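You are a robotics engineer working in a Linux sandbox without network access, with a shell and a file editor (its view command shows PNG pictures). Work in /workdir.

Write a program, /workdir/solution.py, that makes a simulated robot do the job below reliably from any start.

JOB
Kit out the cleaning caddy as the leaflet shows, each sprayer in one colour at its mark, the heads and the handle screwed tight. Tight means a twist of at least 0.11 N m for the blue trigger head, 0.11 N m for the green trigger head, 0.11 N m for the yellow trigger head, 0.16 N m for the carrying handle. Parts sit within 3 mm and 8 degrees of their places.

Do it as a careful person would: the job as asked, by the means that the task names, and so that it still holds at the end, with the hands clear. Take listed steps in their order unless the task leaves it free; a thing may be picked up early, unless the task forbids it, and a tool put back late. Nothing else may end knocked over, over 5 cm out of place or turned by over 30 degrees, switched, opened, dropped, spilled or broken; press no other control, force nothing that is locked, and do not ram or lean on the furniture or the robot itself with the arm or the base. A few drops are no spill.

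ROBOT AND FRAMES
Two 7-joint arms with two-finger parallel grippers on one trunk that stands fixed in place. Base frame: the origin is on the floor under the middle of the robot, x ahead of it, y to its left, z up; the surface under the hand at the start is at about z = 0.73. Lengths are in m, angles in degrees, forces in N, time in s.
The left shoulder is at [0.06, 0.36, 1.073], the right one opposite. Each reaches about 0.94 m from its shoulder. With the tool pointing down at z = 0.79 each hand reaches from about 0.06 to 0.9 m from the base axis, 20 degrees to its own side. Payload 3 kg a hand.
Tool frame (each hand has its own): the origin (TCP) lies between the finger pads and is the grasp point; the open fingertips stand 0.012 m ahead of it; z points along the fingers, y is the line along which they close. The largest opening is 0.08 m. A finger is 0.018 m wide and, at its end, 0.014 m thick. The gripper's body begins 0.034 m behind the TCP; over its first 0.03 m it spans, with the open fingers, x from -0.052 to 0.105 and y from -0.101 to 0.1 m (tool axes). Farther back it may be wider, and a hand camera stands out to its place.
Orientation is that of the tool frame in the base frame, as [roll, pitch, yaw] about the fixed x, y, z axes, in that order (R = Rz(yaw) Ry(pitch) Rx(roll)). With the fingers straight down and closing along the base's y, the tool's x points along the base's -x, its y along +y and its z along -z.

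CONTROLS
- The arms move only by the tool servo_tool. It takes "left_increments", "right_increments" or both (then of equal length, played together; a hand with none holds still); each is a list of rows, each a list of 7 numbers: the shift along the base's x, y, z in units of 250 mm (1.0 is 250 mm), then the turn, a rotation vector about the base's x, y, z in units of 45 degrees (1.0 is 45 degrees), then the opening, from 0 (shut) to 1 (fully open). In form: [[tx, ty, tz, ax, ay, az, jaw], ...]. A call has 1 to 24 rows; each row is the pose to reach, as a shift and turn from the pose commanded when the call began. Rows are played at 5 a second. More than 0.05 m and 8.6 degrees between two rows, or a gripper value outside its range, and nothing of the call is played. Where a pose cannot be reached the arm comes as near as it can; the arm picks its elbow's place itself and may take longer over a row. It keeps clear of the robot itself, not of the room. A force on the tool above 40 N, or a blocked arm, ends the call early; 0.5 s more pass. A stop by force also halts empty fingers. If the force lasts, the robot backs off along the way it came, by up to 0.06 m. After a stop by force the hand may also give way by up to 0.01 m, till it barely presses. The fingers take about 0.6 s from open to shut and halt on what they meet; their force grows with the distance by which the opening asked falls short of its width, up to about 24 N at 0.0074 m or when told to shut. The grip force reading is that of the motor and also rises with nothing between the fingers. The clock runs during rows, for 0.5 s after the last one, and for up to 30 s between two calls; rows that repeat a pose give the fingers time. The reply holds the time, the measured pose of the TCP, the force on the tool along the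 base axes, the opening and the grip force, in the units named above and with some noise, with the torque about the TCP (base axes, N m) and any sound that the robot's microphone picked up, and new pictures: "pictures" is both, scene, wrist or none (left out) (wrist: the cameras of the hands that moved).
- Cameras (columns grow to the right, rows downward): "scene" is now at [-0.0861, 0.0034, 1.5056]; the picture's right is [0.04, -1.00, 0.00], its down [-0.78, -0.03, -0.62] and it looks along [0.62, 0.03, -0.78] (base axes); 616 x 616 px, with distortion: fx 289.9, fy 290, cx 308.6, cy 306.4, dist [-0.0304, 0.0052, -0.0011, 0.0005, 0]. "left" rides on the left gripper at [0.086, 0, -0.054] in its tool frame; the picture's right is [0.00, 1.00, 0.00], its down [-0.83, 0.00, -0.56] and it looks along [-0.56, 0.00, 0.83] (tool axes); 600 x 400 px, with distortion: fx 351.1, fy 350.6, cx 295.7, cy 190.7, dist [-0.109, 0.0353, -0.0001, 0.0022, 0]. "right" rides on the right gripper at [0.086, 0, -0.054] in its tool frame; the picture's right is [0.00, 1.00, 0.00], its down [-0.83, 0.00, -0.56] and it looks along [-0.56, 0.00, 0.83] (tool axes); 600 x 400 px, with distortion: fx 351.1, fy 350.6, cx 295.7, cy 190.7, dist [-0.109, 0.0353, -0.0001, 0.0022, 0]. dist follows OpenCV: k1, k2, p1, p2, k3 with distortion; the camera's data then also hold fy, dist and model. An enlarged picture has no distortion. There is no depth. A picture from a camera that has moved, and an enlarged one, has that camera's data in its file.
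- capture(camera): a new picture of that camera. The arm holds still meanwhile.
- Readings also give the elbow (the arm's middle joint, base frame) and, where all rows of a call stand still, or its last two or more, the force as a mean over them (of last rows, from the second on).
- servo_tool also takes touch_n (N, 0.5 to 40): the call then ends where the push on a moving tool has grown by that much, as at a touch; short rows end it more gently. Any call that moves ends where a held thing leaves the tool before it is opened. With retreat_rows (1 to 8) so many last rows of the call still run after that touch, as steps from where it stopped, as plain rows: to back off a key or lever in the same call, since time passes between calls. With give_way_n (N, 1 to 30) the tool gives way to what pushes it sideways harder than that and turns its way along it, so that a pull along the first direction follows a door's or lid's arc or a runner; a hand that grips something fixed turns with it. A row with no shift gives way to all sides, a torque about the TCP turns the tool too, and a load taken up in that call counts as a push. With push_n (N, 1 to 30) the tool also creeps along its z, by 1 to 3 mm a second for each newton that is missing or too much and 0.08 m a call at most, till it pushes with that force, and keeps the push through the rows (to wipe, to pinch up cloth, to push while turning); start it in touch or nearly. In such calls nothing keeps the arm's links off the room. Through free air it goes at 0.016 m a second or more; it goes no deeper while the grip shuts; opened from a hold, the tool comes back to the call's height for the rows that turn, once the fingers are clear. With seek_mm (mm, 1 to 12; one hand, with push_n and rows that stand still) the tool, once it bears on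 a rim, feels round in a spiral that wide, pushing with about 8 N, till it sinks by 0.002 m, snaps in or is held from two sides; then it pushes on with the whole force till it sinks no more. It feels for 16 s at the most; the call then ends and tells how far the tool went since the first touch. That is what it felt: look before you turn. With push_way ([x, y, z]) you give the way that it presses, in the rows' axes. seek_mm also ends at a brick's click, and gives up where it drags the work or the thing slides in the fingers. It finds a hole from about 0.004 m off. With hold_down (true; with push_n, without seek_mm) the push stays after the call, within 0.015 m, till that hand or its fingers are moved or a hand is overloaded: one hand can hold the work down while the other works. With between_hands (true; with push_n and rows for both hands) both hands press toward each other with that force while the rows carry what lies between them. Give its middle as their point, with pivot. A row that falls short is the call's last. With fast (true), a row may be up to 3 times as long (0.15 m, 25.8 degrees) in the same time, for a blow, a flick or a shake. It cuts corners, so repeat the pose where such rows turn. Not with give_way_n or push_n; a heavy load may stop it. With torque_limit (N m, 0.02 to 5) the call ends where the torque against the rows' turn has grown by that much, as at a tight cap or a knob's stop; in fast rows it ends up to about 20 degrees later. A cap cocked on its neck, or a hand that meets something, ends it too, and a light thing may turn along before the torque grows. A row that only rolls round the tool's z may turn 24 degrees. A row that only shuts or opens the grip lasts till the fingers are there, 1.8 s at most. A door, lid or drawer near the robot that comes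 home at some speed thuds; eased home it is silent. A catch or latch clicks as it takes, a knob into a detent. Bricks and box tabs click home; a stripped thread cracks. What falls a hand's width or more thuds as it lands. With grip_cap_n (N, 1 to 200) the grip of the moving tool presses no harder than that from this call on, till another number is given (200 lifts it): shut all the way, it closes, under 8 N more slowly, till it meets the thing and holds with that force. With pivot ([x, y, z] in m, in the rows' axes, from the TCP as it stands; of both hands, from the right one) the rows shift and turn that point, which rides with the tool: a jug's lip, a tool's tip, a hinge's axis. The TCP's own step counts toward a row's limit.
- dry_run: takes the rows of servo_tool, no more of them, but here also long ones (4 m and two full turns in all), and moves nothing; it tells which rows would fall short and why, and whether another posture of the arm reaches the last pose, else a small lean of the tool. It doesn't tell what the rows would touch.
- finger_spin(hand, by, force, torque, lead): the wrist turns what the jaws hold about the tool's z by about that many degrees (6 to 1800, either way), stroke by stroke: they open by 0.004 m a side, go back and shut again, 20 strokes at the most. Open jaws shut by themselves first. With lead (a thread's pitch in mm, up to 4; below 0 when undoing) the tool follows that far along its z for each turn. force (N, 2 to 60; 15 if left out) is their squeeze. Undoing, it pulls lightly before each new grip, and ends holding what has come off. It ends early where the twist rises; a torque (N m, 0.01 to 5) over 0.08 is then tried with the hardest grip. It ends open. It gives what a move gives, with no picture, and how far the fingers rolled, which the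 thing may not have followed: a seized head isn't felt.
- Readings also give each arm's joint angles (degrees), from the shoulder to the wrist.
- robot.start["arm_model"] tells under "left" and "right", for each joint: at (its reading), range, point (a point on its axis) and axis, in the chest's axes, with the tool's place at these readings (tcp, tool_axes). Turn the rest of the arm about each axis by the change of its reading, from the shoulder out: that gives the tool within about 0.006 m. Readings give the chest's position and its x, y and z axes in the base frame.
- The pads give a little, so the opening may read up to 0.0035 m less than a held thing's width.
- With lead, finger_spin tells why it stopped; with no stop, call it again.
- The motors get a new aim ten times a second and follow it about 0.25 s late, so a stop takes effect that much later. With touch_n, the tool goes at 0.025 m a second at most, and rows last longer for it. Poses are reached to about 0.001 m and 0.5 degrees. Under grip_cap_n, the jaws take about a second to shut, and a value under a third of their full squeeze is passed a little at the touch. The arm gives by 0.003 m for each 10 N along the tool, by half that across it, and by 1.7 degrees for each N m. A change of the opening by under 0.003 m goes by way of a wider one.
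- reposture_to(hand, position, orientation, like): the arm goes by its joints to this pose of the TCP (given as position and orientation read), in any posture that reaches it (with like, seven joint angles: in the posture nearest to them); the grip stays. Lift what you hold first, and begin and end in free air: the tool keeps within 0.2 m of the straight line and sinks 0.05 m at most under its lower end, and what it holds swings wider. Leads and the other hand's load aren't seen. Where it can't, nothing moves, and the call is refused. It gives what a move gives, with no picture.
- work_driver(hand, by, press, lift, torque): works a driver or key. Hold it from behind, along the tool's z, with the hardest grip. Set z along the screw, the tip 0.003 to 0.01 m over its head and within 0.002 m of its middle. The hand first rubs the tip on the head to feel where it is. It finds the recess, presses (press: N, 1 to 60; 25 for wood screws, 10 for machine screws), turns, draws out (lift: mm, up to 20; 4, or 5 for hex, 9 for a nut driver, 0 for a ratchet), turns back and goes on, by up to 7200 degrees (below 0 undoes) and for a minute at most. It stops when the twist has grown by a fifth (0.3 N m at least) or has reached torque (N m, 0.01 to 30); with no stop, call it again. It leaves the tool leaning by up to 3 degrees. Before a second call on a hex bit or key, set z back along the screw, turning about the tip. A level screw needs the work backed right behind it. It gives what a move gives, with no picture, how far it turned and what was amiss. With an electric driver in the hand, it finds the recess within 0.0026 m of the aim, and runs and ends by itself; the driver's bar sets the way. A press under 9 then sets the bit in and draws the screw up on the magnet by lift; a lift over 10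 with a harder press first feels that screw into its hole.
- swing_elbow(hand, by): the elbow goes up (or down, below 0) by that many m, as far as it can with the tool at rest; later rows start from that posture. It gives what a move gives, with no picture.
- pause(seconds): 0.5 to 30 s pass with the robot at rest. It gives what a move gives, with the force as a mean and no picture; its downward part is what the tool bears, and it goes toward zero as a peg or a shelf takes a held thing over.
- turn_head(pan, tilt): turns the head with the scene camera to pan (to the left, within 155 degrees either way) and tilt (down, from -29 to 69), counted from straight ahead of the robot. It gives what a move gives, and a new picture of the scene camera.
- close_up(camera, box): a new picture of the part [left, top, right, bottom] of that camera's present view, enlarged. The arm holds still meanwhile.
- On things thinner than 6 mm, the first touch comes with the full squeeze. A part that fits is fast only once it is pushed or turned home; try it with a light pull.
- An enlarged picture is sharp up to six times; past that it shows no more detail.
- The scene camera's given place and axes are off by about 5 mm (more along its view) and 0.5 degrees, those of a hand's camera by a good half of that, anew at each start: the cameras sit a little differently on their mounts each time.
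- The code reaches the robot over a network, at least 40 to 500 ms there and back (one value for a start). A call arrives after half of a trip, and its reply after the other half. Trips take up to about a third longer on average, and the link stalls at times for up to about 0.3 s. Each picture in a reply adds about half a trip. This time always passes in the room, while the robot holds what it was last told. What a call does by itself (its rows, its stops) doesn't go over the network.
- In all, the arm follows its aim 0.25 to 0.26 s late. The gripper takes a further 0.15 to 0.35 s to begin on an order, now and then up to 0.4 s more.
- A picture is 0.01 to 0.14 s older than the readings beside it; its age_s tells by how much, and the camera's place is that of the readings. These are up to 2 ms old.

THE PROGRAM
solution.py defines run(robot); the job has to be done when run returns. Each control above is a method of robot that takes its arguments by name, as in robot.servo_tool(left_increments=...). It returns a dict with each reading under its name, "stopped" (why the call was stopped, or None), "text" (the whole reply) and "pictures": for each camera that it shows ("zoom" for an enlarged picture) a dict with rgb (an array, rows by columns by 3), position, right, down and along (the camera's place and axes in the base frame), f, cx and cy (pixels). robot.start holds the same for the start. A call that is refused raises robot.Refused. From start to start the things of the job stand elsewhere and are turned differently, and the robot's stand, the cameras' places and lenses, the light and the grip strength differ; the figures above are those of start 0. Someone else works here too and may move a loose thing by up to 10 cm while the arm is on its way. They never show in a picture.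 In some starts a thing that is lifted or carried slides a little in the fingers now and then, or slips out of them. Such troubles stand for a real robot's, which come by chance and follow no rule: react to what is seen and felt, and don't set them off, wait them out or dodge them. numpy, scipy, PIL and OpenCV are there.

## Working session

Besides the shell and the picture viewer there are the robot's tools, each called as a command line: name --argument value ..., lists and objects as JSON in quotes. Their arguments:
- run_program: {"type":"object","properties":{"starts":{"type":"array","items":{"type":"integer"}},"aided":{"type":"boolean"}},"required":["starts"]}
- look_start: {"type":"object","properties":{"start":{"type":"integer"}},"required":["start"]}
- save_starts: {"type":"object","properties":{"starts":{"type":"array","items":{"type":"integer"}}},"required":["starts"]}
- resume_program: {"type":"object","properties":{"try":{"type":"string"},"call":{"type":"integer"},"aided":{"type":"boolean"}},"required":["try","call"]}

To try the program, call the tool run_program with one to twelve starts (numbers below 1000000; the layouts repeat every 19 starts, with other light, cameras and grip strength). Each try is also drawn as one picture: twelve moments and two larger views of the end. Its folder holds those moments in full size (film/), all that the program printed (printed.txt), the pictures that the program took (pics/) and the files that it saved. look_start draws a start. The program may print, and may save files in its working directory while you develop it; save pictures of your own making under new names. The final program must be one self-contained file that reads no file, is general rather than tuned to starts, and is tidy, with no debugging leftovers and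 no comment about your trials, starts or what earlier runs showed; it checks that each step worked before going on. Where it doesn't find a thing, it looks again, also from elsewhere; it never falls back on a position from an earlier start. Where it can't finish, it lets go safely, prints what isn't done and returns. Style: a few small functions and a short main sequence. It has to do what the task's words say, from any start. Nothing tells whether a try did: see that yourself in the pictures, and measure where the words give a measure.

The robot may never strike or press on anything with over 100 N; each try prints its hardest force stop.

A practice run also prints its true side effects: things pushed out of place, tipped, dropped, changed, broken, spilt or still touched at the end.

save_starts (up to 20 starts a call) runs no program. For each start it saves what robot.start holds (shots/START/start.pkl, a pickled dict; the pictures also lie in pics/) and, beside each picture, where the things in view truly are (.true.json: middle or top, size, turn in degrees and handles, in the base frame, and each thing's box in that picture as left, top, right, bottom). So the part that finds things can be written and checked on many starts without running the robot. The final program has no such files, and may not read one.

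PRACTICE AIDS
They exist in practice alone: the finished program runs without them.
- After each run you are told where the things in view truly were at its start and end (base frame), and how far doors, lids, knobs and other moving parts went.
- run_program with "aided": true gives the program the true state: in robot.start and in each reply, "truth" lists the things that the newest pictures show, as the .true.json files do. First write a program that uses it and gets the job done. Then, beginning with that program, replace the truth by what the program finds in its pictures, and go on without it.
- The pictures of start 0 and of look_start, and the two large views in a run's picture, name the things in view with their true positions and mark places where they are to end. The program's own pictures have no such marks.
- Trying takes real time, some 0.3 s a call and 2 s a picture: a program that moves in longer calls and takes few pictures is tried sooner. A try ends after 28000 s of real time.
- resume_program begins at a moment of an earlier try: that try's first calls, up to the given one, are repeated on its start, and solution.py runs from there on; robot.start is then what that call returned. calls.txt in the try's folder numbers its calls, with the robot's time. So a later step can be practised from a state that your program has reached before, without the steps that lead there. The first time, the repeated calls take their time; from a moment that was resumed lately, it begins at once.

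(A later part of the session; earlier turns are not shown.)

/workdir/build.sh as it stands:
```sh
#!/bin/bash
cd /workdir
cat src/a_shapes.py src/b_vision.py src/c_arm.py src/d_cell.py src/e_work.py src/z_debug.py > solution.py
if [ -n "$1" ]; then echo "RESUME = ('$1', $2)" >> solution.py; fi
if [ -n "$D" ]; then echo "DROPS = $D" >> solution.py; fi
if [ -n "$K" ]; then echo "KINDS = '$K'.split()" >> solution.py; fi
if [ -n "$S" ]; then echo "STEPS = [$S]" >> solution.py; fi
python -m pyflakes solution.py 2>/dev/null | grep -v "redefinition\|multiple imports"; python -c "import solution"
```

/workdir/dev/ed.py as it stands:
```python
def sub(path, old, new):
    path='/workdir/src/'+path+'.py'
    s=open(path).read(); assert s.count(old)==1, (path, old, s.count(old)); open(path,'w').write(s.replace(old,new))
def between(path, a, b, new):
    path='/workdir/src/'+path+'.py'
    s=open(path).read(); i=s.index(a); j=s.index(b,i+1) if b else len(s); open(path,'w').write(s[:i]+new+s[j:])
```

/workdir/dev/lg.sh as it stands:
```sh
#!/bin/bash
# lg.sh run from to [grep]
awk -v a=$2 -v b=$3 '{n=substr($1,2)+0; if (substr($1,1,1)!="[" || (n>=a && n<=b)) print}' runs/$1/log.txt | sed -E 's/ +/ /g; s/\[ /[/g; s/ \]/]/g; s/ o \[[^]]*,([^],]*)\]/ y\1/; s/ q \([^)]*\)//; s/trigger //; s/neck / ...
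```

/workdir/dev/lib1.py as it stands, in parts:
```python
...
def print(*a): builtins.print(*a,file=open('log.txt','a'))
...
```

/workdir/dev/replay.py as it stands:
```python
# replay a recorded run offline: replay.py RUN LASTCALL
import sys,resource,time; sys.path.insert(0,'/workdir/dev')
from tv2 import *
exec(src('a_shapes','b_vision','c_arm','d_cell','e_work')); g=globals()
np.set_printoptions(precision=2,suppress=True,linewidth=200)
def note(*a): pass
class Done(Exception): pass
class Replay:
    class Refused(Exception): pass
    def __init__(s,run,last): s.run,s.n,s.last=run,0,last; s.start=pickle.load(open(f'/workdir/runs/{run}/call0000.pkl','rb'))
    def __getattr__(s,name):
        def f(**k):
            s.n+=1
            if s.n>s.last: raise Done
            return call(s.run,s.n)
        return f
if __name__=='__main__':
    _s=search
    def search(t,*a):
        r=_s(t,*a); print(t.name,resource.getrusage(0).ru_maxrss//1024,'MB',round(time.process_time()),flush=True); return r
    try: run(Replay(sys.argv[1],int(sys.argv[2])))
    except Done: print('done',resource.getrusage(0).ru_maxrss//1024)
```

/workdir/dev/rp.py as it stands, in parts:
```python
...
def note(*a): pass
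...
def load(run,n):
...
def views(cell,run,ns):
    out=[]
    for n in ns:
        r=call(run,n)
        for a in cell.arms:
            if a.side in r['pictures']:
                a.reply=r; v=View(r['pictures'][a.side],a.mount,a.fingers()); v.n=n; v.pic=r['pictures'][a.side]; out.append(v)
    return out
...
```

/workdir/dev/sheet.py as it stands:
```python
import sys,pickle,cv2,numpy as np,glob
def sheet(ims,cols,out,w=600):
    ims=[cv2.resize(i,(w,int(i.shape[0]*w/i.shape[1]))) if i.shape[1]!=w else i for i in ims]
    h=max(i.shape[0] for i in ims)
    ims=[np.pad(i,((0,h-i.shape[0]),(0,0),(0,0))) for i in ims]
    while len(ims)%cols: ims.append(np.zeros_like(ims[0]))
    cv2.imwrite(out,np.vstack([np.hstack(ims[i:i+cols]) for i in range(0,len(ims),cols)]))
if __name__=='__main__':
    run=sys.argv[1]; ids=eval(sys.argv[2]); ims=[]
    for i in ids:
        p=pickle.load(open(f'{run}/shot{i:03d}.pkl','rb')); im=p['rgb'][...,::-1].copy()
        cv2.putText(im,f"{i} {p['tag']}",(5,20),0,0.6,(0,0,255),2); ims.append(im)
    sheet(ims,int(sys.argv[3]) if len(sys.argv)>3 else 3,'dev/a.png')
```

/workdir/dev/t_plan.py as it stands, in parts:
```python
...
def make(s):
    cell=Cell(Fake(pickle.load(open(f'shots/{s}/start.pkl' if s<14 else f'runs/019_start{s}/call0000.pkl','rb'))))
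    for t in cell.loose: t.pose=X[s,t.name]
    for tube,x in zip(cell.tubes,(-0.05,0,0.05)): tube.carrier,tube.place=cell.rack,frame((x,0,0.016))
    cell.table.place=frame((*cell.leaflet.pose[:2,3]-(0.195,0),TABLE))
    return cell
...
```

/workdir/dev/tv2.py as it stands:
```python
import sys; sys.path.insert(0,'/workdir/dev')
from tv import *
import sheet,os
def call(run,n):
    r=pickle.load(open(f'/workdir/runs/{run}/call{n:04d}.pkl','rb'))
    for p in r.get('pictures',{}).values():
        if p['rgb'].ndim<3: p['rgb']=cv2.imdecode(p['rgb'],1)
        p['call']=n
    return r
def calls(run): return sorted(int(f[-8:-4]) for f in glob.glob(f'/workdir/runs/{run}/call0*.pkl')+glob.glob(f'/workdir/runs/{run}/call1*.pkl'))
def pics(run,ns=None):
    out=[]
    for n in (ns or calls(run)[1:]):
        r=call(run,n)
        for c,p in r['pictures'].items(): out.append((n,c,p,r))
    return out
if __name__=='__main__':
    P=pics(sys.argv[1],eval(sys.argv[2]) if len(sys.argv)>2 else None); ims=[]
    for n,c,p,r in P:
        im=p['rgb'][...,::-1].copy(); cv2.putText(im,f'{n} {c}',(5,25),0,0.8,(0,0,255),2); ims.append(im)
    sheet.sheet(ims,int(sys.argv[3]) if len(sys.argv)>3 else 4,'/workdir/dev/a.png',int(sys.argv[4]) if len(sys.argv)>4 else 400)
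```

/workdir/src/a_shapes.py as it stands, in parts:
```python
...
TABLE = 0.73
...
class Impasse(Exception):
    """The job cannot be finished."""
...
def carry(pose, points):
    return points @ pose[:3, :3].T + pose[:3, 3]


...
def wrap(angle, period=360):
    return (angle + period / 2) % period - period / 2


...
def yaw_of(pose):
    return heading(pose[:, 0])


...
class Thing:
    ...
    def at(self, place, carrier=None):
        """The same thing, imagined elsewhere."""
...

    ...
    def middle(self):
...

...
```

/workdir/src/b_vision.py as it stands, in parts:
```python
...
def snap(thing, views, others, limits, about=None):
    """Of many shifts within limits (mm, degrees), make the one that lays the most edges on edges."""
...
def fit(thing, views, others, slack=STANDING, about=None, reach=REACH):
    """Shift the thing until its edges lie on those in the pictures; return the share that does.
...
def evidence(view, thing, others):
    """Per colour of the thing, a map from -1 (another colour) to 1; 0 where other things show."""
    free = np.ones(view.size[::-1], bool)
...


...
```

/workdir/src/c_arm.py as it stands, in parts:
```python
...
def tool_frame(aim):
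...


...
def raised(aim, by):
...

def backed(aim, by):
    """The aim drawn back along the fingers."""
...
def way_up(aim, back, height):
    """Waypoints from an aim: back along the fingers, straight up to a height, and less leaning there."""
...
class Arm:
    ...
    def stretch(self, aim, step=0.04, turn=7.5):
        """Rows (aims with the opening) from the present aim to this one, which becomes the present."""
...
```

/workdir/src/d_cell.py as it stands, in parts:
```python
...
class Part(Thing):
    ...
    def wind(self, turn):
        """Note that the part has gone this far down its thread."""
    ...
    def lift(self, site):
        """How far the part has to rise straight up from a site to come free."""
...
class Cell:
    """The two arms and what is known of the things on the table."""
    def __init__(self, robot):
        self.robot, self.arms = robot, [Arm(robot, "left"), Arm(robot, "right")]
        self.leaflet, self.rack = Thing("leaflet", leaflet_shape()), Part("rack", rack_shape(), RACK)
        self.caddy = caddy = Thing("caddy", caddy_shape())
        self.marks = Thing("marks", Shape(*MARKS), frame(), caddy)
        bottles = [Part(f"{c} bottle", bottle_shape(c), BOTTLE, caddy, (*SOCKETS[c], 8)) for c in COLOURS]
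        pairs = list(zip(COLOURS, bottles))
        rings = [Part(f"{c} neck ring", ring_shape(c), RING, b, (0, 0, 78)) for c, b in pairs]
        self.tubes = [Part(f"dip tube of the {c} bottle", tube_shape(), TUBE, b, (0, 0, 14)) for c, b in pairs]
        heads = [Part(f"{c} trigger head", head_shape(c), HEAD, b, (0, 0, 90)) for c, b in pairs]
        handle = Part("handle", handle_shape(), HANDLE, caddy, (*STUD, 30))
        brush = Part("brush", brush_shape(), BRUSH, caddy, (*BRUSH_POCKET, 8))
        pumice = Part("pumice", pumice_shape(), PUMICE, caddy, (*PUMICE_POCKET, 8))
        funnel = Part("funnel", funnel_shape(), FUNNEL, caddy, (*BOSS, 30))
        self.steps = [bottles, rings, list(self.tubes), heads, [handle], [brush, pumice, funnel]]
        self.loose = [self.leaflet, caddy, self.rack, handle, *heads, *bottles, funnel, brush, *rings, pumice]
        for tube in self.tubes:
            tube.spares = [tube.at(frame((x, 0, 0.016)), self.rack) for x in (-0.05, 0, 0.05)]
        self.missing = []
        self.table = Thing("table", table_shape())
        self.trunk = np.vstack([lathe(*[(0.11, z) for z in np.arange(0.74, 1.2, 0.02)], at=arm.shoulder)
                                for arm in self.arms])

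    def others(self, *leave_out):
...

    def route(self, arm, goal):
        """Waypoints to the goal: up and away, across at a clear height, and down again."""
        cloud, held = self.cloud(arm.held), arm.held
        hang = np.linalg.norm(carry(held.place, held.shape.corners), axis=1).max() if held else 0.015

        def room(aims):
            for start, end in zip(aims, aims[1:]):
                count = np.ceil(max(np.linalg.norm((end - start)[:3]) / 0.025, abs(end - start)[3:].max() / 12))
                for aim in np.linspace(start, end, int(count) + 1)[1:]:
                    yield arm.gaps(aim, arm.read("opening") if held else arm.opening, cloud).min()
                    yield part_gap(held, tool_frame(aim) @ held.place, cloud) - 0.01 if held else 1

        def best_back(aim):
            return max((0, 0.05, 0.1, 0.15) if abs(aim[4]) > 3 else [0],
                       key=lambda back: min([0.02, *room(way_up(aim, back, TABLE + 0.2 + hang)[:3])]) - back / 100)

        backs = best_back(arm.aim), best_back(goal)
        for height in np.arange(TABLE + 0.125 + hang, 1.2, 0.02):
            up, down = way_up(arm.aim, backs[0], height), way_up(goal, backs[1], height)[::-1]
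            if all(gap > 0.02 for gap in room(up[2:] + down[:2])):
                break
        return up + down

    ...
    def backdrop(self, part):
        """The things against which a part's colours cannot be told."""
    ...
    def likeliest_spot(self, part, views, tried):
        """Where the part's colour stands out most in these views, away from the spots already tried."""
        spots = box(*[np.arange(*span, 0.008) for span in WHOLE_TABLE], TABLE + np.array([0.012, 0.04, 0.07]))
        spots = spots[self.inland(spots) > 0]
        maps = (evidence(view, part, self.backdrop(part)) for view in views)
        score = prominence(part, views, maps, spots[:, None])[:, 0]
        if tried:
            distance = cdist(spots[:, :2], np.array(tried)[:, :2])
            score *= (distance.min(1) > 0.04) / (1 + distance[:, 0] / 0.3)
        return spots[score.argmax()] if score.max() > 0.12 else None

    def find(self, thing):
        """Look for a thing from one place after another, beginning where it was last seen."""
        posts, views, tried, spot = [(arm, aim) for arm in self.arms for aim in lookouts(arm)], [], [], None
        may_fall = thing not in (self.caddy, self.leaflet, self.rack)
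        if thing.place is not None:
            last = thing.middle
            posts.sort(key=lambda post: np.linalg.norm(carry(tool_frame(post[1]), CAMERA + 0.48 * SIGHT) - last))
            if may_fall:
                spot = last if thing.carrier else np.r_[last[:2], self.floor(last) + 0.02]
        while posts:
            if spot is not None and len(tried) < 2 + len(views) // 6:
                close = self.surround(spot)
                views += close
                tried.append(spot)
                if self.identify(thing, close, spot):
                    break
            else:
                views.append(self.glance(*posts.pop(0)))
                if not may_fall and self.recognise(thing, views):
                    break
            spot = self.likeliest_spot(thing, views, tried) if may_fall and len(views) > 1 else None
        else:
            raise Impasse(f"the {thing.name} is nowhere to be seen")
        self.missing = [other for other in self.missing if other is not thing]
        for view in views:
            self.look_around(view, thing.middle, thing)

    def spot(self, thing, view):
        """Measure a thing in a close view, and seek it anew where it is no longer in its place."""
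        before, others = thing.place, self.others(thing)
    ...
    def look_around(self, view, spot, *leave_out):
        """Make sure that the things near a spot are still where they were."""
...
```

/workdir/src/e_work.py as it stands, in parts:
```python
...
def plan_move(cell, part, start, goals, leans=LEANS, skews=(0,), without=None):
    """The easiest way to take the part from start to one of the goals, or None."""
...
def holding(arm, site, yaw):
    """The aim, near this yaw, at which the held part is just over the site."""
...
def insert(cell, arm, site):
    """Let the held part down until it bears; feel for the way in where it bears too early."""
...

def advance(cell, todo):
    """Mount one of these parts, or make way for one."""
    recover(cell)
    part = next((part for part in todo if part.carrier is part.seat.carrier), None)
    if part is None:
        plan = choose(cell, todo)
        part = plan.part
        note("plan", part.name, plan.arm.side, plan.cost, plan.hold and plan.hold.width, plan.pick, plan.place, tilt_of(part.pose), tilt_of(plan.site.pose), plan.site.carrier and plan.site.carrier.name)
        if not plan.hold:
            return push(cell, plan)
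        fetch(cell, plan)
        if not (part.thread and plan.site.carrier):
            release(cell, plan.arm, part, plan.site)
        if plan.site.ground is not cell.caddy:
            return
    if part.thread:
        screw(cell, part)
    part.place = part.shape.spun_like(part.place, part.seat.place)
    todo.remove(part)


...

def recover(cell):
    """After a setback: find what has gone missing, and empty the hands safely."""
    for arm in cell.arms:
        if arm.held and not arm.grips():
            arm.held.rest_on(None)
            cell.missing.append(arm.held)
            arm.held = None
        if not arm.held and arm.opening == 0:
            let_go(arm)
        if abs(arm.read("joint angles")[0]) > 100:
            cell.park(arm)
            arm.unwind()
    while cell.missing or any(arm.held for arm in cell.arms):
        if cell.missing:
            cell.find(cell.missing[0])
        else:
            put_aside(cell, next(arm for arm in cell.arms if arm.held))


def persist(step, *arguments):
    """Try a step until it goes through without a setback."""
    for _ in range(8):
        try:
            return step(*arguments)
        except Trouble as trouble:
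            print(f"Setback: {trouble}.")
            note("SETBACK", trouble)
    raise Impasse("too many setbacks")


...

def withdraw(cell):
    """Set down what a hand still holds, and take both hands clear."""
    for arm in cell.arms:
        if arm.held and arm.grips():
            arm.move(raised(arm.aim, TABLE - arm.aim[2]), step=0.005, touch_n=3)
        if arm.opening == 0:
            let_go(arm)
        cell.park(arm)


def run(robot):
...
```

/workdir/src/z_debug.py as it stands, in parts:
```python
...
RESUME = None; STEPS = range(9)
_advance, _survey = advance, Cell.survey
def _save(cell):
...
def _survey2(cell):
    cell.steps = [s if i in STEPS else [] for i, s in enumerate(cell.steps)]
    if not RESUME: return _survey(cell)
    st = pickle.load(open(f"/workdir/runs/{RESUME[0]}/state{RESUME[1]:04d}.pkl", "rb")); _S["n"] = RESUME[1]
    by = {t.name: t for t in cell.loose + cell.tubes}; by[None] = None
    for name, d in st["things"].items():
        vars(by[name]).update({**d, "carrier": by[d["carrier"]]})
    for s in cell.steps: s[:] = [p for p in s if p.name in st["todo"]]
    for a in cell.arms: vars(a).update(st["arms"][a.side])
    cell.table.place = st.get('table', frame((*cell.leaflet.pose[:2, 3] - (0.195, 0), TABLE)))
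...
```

```bash
cd /workdir; W=210 dev/lg.sh 030_start408 295 304 "plan| [LR] " ; W=210 dev/lg.sh 030_start408 204 212 "plan| [LR] "; W=200 dev/lg.sh 030_start402 220 226 "plan| [LR] |SETB"; W=200 dev/lg.sh 030_start400 42 47
```

```text
[295 1051] R 6 p [0.4941,0.1017,0.8183] y2.6 F [-0.2,1.5,0.0] w 72.8 
[295 1051] plan funnel left 12.55 0.01 [0.4 -0.1 0.78 -149.26 55.] [0.52 -0.05 0.81 -177.52 55.] 0.00 0.00 caddy
[296 1063] R 24 p [0.4749,-0.5214,1.1004] y-120.3 F [0.7,-0.1,-0.2] w 72.8 
[297 1070] L 24 p [0.3728,-0.1206,0.994] y30.9 F [0.1,-0.2,0.6] w 27.0 
[298 1072] L 6 p [0.3744,-0.1209,0.8073] y30.8 F [-0.1,0.0,-0.2] w 27.0 
[299 1075] L 12 t6 p [0.4039,-0.1037,0.7831] y30.8 F [0.4,-0.1,0.1] w 27.0 
[300 1077] L 2 p [0.4043,-0.1038,0.7841] y30.8 F [0.5,-0.6,2.0] w 11.4 
[301 1081] L 24 p [0.4507,-0.055,0.9143] y2.1 F [-2.0,-0.4,0.6] w 0.1 17 (left hand): the held thing left the tool; the commanded pose (heard: thud, thud, thud)
[302 1083] L 2 p [0.4525,-0.0534,0.9142] y2.4 F [-0.8,1.0,0.5] w 14.0 
[303 1085] L 5 p [0.4281,-0.0541,0.9516] y2.4 F [0.1,0.4,-0.1] w 14.0 
[304 1090] L 19 p [0.4799,0.517,1.1009] y119.9 F [0.1,0.3,-0.3] w 14.0 
[204 675] R 2 p [0.5387,0.0014,0.9042] y-87.6 F [-0.1,0.7,-0.1] Tz 0.29 w 16.8 
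[205 676] R 2 p [0.5387,0.0015,0.9042] y-88.1 F [-0.3,0.5,-0.7] w 30.7 
[206 678] R 6 p [0.5391,0.0012,0.95] y-88.1 F [-0.3,0.0,-0.6] w 30.7 
[206 678] plan brush right 1.44 0.03 [0.52 -0.32 0.78 62.21 -12.] [0.53 -0.11 0.79 47.47 -12.] 0.00 0.00 caddy
[207 683] R 13 p [0.5122,-0.3275,0.8264] y-118.0 F [-0.2,-0.1,-0.7] w 45.8 
[208 687] R 12 t6 p [0.5181,-0.3183,0.7828] y-118.1 F [0.5,-0.8,-0.3] w 45.8 
[209 689] R 2 p [0.5181,-0.3184,0.7829] y-117.7 F [1.1,0.2,-0.5] w 30.2 
[210 693] R 16 p [0.5248,-0.1103,0.8792] y-132.4 F [1.1,-0.1,-0.4] w 0.0 16 (right hand): the held thing left the tool; the commanded pose (heard: thud)
[211 695] R 2 p [0.5245,-0.1112,0.8797] y-132.4 F [0.8,0.1,0.5] w 14.2 
[212 697] R 5 p [0.5192,-0.1172,0.925] y-132.4 F [0.7,0.5,0.3] w 14.2 
[220 680] R 12 t6 p [0.6722,-0.3892,0.7839] y-134.5 F [0.2,0.2,0.1] w 27.0 
[221 681] R 2 p [0.6722,-0.3903,0.7827] y-134.5 F [-0.2,0.2,0.4] w 11.3 
[222 687] R 24 p [0.5905,0.0055,0.9591] y-0.1 F [0.9,-0.7,-0.4] w 11.3 
[223 689] R 13 p [0.5777,0.0697,0.9667] y22.3 F [-0.3,0.4,0.3] w 11.3 
[223 689] SETBACK the arm fell short
[224 693] R 14 p [0.6127,-0.2683,0.8927] y15.8 F [0.3,-0.3,0.5] w 11.3 
[225 699] R 24 t3 p [0.5591,-0.2772,0.8076] y15.3 F [-0.2,0.1,-1.4] w 11.3 
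[226 700] R 7 t3 p [0.5587,-0.2774,0.783] y15.3 F [-0.5,-0.5,0.4] w 11.3 7 (right hand): the force on the tool changed by as much as was a 
[42 145] L 9 t4 p [0.5432,0.0673,0.8307] y144.7 F [0.7,0.0,-0.2] w 25.8 9 (left hand): the force on the tool changed by as much as was as 
[42 145] miss yellow bottle [0.24 0.65 0.36]
[42 145] miss yellow bottle [0.24 0.65 0.36]
[42 145] miss yellow bottle [0.24 0.65 0.36]
[43 146] L 2 p [0.5431,0.0673,0.8307] y144.7 F [0.3,0.1,0.2] w 39.9 
[44 148] L 6 p [0.542,0.0671,0.877] y144.7 F [-0.6,0.2,-0.4] w 39.9 
[44 148] fit caddy q0.84 d [-0.3 -0.4 0.] 
[44 148] fit yellow bottle q0.80 d [0.8 0.1 0.1] 
[44 148] settled yellow bottle 0.80 [0.81 0.09 0.06] 0.49 0.40
[44 148] fit yellow bottle q0.81 d [0.1 0.2 0.] 
[44 148] ADVANCE
[44 148] plan blue ring left 3.33 0.04 [0.32 0.37 0.75 -30.37 24.] [0.34 0.09 0.83 -20.54 24.] 0.00 0.00 blue bottle
[45 153] L 14 p [0.339,0.3613,0.7888] y149.5 F [0.4,0.6,0.1] w 51.8 
[45 153] fit blue ring q0.01 d [2. -0.7 0.] 
[45 153] fit blue ring q0.08 d [-0. -3.3 0.] 
[45 153] fit blue ring q0.09 d [-0.5 1.2 0.] 
[45 153] shows blue ring -0.70
[45 153] search blue ring 1 (0.55 0.00 0.00 0.00 0.00)
[45 153] fit blue ring q1.00 d [-0. 0. 0.] 
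[45 153] fit blue ring q0.96 d [0. -0. 0.] 
[45 153] SETBACK the blue ring has moved
[45 153] ADVANCE
[45 153] plan blue ring left 3.28 0.04 [0.33 0.32 0.75 -30.37 24.] [0.34 0.09 0.83 -20.54 24.] 0.00 0.00 blue bottle
[46 157] L 11 p [0.3426,0.3125,0.7873] y149.5 F [-0.4,-0.8,-0.9] w 51.8 
[46 157] fit blue ring q0.14 d [-0.7 -3.1 0.] 
[46 157] fit blue ring q0.78 d [4.3 -0.1 0.] 
[46 157] fit blue ring q0.78 d [0.1 -0.2 0.] 
[46 157] SETBACK the blue ring has moved
[46 157] ADVANCE
[46 157] plan blue ring left 3.13 0.04 [0.33 0.31 0.75 -15.37 12.] [0.34 0.09 0.83 -20.54 12.] 0.00 0.00 blue bottle
[47 162] L 13 p [0.3351,0.3055,0.7894] y164.4 F [0.1,-0.1,-1.0] w 51.8 
[47 162] fit blue ring q0.92 d [0.1 0.8 0.] 
[47 162] shows green ring 0.17
[47 162] shows yellow ring 0.00
```

```bash
cd /workdir; cat > /tmp/t.py <<'EOF'
import sys; sys.path.insert(0,'dev')
from replay import *
import replay as R
f=R.Cell.likeliest_spot
def w(self,part,views,tried):
    r=f(self,part,views,tried); print(self.robot.n,len(views),len(tried),r,flush=True); return r
R.Cell.likeliest_spot=w
try: R.run(Replay(sys.argv[1],int(sys.argv[2])))
except Done: pass
EOF
python /tmp/t.py 030_start408 254; python dev/tv2.py 030_start408 "[213,215,217,218,219,220,221,222]" 4 320
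```

```text
Setback: stopped in row 16 (right hand): the held thing left the tool; the commanded pose is now the measured one.
216 4 1 None
217 5 1 None
218 6 1 [0.52 0.08 0.77]
223 10 2 [ 0.55 -0.08  0.8 ]
228 14 3 [0.52 0.12 0.74]
233 18 4 [0.62 0.26 0.77]
238 22 5 [0.61 0.3  0.74]
240 23 5 [0.61 0.3  0.74]
242 24 5 [0.61 0.3  0.74]
246 28 6 [ 0.34 -0.32  0.8 ]
248 29 6 [ 0.34 -0.33  0.74]
249 30 6 [ 0.34 -0.33  0.77]
```

View /workdir/dev/a.png

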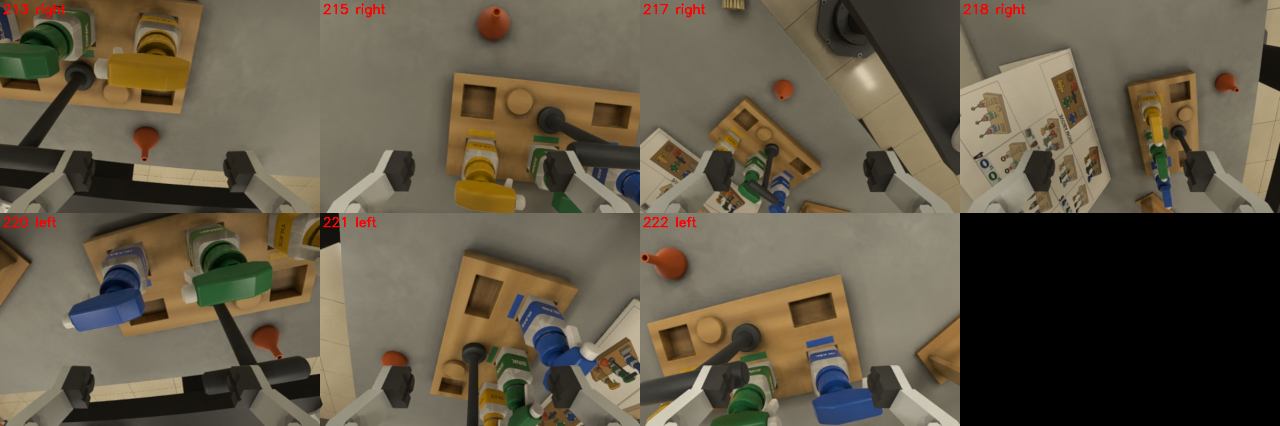

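```bash
cd /workdir; cat > /tmp/e.py <<'EOF'
import sys; sys.path.insert(0,'dev')
from ed import *
sub('d_cell','''        maps = (evidence(view, part, self.backdrop(part)) for view in views)
''','''        on_wood = part.shape.colour != "beech" or len(views) > 14  # wood on wood is hard to tell, so that comes last
        maps = (evidence(view, part, self.backdrop(part) if on_wood else self.others(part)) for view in views)
''')
sub('d_cell','''    def route(self, arm, goal):''','''    def headroom(self, start, goal):
        """How high above the table a way leads over the loose things, also over one that has been moved meanwhile."""
        line, tops = np.linspace(start[:2], goal[:2], 20), [0.03]
        for thing in self.others(self.caddy, self.leaflet):
            if not thing.carrier:
                distance = np.linalg.norm(line - thing.middle[:2], axis=1).min() - thing.shape.radius
                tops.append(np.interp(distance, (0.15, 0.25), (min(thing.shape.top, 0.105), 0)))
        return max(tops) + 0.02

    def route(self, arm, goal):''')
sub('d_cell','''        for height in np.arange(TABLE + 0.125 + hang, 1.2, 0.02):''','''        for height in np.arange(TABLE + hang + (self.headroom(arm.aim, goal) if held else 0.125), 1.2, 0.015):''')
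EOF
python /tmp/e.py; ./build.sh; python /tmp/t.py 030_start408 226; cat > /tmp/t2.py <<'EOF'
import sys; sys.path.insert(0,'dev')
import t_plan as T
from t_plan import *
_f=T.fetch; H={}
def fetch(cell,pl):
    a,p=pl.arm,pl.part; was=p.carrier,p.place
    a.reply={**a.reply,a.side+'_opening':pl.hold.width}; grip=np.linalg.inv(tool_frame(pl.pick))@p.pose; lift=p.lift(p)
    a.held=p; p.carrier,p.place=a,grip; a.aim=raised(pl.pick,lift)
    goal=backed(holding(a,pl.site,pl.place[3]),0.03); r=[]
    for hr in (lambda *x:0.125,None):
        if hr: cell.headroom=hr
        else: del cell.headroom
        w=cell.route(a,goal); rows=[]; a0=a.aim
        for x in w:
            if abs(x-a.aim).max()>1e-5: rows+=rows[-1:]+a.stretch(x)
        a.aim=a0; r.append(np.mean([carry(tool_frame(x)@grip,p.shape.corners)[:,2].min()-TABLE for x in rows]))
    H.setdefault('tube' if 'tube' in p.name else p.name.split()[-1],[]).append(r); a.held=None; p.carrier,p.place=was; a.aim=pl.place; _f(cell,pl)
T.fetch=fetch
for s in range(0,19,2):
    cell=make(s); T.out=[]
    for step in cell.steps:
        while step: T.advance(cell,step)
for k,v in H.items(): print(k,len(v),(np.mean(v,0)*1000).round())
EOF
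OMP_NUM_THREADS=1 python /tmp/t2.py
```

```text
Setback: the arm fell short.
Setback: the arm fell short.
Setback: the arm fell short.
Setback: stopped in row 7 (right hand): the force on the tool changed by as much as was asked; the commanded pose now lies on the row's line, as far along as the tool got.
Setback: the arm fell short.
Setback: the arm fell short.
Setback: the arm fell short.
Setback: the arm fell short.
Stopped: too many setbacks. Not done: green trigger head, yellow trigger head, handle, brush, pumice, funnel.
bottle 30 [122. 122.]
ring 30 [131. 131.]
tube 30 [147. 147.]
head 31 [155. 155.]
handle 10 [148. 149.]
brush 10 [142. 109.]
pumice 14 [146. 130.]
funnel 12 [151. 123.]
rack 1 [121.  78.]
```

```bash
cd /workdir; cat > /tmp/e.py <<'EOF'
import sys; sys.path.insert(0,'dev')
from ed import *
between('d_cell','        backs = best_back(arm.aim), best_back(goal)','    def travel','''        def way(first, last):
            return way_up(arm.aim, backs[0], first) + way_up(goal, backs[1], last)[::-1]

        def clear(first, last):
            return all(gap > 0.02 for gap in room(way(first, last)[2:6]))

        backs = best_back(arm.aim), best_back(goal)
        heights = np.arange(TABLE + hang + (self.headroom(arm.aim, goal) if held else 0.125), 1.2, 0.015)
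        high = next((height for height in heights if clear(height, height)), heights[-1])
        return way(next((height for height in heights if height < high and clear(height, high)), high), high)

''')
EOF
python /tmp/e.py; ./build.sh; OMP_NUM_THREADS=1 python /tmp/t2.py
```

```text
bottle 30 [122. 122.]
ring 30 [131. 131.]
tube 30 [147. 147.]
head 31 [149. 149.]
handle 10 [144. 141.]
brush 10 [136. 106.]
pumice 14 [143. 127.]
funnel 12 [147. 120.]
rack 1 [121.  78.]
```

```bash
cd /workdir; sed -i 's/^    H.setdefault/    if p.name in ("pumice","funnel","brush"): print(p.name,round(pl.pick[4]),round(1000*cell.headroom(a0,goal)),[round(1000*(x[2]-TABLE)) for x in w])\n    H.setdefault/; s/range(0,19,2)/range(0,19,4)/' /tmp/t2.py; OMP_NUM_THREADS=1 python /tmp/t2.py | head -20
```

```text
brush 0 78 [75, 75, 239, 239, 239, 239, 117, 117]
pumice 34 98 [62, 62, 238, 238, 268, 268, 141, 99]
funnel 55 50 [77, 77, 109, 109, 143, 143, 143, 114]
brush 0 78 [75, 75, 224, 224, 239, 239, 117, 117]
pumice 34 74 [62, 62, 229, 229, 259, 259, 141, 99]
funnel 55 50 [77, 135, 259, 259, 289, 289, 114, 114]
brush -12 78 [77, 77, 135, 135, 135, 135, 118, 118]
pumice 34 125 [62, 62, 250, 250, 265, 265, 141, 99]
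funnel 55 50 [77, 106, 109, 109, 143, 143, 143, 114]
brush 0 114 [75, 75, 169, 169, 169, 169, 117, 117]
pumice -34 78 [62, 62, 128, 128, 141, 141, 141, 99]
funnel -44 74 [78, 78, 133, 133, 155, 155, 155, 119]
brush -12 78 [77, 77, 135, 135, 135, 135, 118, 118]
funnel -44 56 [78, 114, 116, 116, 191, 191, 191, 119]
pumice 0 125 [60, 60, 187, 187, 202, 202, 90, 90]
pumice 34 125 [62, 62, 175, 175, 175, 175, 141, 99]
bottle 15 [121. 120.]
ring 15 [131. 131.]
tube 15 [147. 147.]
head 16 [151. 151.]
```

```bash
cd /workdir; cp src/d_cell.py /tmp/d_cell.bak; cat > /tmp/e.py <<'EOF'
import sys; sys.path.insert(0,'dev')
from ed import *
sub('d_cell','''gap > 0.02 for gap in room(way(first''','''gap > 0.009 for gap in room(way(first''')
EOF
python /tmp/e.py;  sed -i 's/range(0,19,4)/range(0,19,2)/' /tmp/t2.py; OMP_NUM_THREADS=1 python /tmp/t2.py | tail -9; cp /tmp/d_cell.bak src/d_cell.py
```

```text
bottle 30 [118. 118.]
ring 30 [130. 130.]
tube 30 [139. 139.]
head 31 [140. 138.]
handle 10 [134. 122.]
brush 10 [125.  99.]
pumice 14 [134. 118.]
funnel 12 [130. 111.]
rack 1 [121.  78.]
```

```bash
cd /workdir; cat > /tmp/e.py <<'EOF'
import sys; sys.path.insert(0,'dev')
from ed import *
sub('d_cell','''        self.loose = [self.leaflet''','''        self.step_of = {part: step for step in self.steps for part in step}
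        self.loose = [self.leaflet''')
sub('d_cell','''"""Look for a thing from one place after another, beginning where it was last seen."""''','''"""Look for a thing from one place after another, beginning where it was last seen; return the views."""''')
sub('d_cell','''            self.look_around(view, thing.middle, thing)

''','''            self.look_around(view, thing.middle, thing)
        return views

''')
sub('e_work','''    """Mount one of these parts, or make way for one."""
    recover(cell)
''','''    """Mount one of these parts, or make way for one."""
''')
sub('e_work','''def recover(cell):''','''def review(cell, views):
    """Take up again a screwed part that these views show knocked round."""
    for part, step in cell.step_of.items():
        if part.thread and part not in step:
            seen, others = part.at(part.pose), cell.others(part)
            snap(seen, views, others, (1, 1, 0, 0, 0, 25))
            if fit(seen, views, others, (2, 2, 0, 0, 0, 10)) > 0.55:
                back = wrap(yaw_of(seen.pose) - yaw_of(part.pose))
                note("reviewed", part.name, back)
                if back > 4 and plan_move(cell, part, seen, [seen], leans=[0]):
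                    part.wind(-back)
                    step.append(part)


def recover(cell):''')
sub('e_work','''            cell.find(cell.missing[0])
''','''            review(cell, cell.find(cell.missing[0])[:4])
''')
between('e_work','def persist(','def withdraw','''def proceed(cell):
    """Make one move in the first of the leaflet's steps that is not done."""
    recover(cell)
    advance(cell, next(step for step in cell.steps if step))


def persist(action, cell):
    """Try an action until it goes through without a setback."""
    for _ in range(8):
        try:
            return action(cell)
        except Trouble as trouble:
            print(f"Setback: {trouble}.")
            note("SETBACK", trouble)
    raise Impasse("too many setbacks")


def work(cell):
    persist(Cell.survey, cell)
    for _ in range(45):
        persist(proceed, cell)
        if not any(cell.steps):
            return
    raise Impasse("too many moves")


''')
sub('z_debug','''    cell.steps = [s if i in STEPS else [] for i, s in enumerate(cell.steps)]
''','''    for i, s in enumerate(cell.steps):
        if i not in STEPS:
            for p in s: del cell.step_of[p]
            s.clear()
''')
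sub('z_debug','''_advance, _survey = advance, Cell.survey''','''_proceed, _survey = proceed, Cell.survey''')
sub('z_debug','''def advance(cell, todo):
    _save(cell); note("ADVANCE"); return _advance(cell, todo)''','''def proceed(cell):
    _save(cell); note("ADVANCE"); return _proceed(cell)''')
EOF
python /tmp/e.py; ./build.sh; cat > /tmp/t.py <<'EOF'
import sys; sys.path.insert(0,'dev')
import rp
from rp import *
rp.note=lambda *a: print(*a)
for run,n,ns in (('029_start344',185,[186,187,188,189]),('030_start408',212,[213,214,215,216]),('029_start342',182,[183,184,185,186])):
    cell=load(run,n); V=views(cell,run,ns); review(cell,V); print(len(V),[[p.name for p in s] for s in cell.steps][3:5])
EOF
python /tmp/t.py
```

```text
reviewed blue trigger head -0.48932998382286996
reviewed green trigger head 1.3112456817842428
reviewed yellow trigger head 8.211819086335822
4 [[], ['handle']]
reviewed green trigger head -0.20639448262932092
reviewed yellow trigger head 0.85160910975344
reviewed handle 0.15671006146015998
4 [[], []]
reviewed blue trigger head -0.9478546628344873
reviewed green trigger head 2.579622375850306
4 [['yellow trigger head'], ['handle']]
```

```bash
cd /workdir; D=3 ./build.sh
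```

```text
(no output)
```

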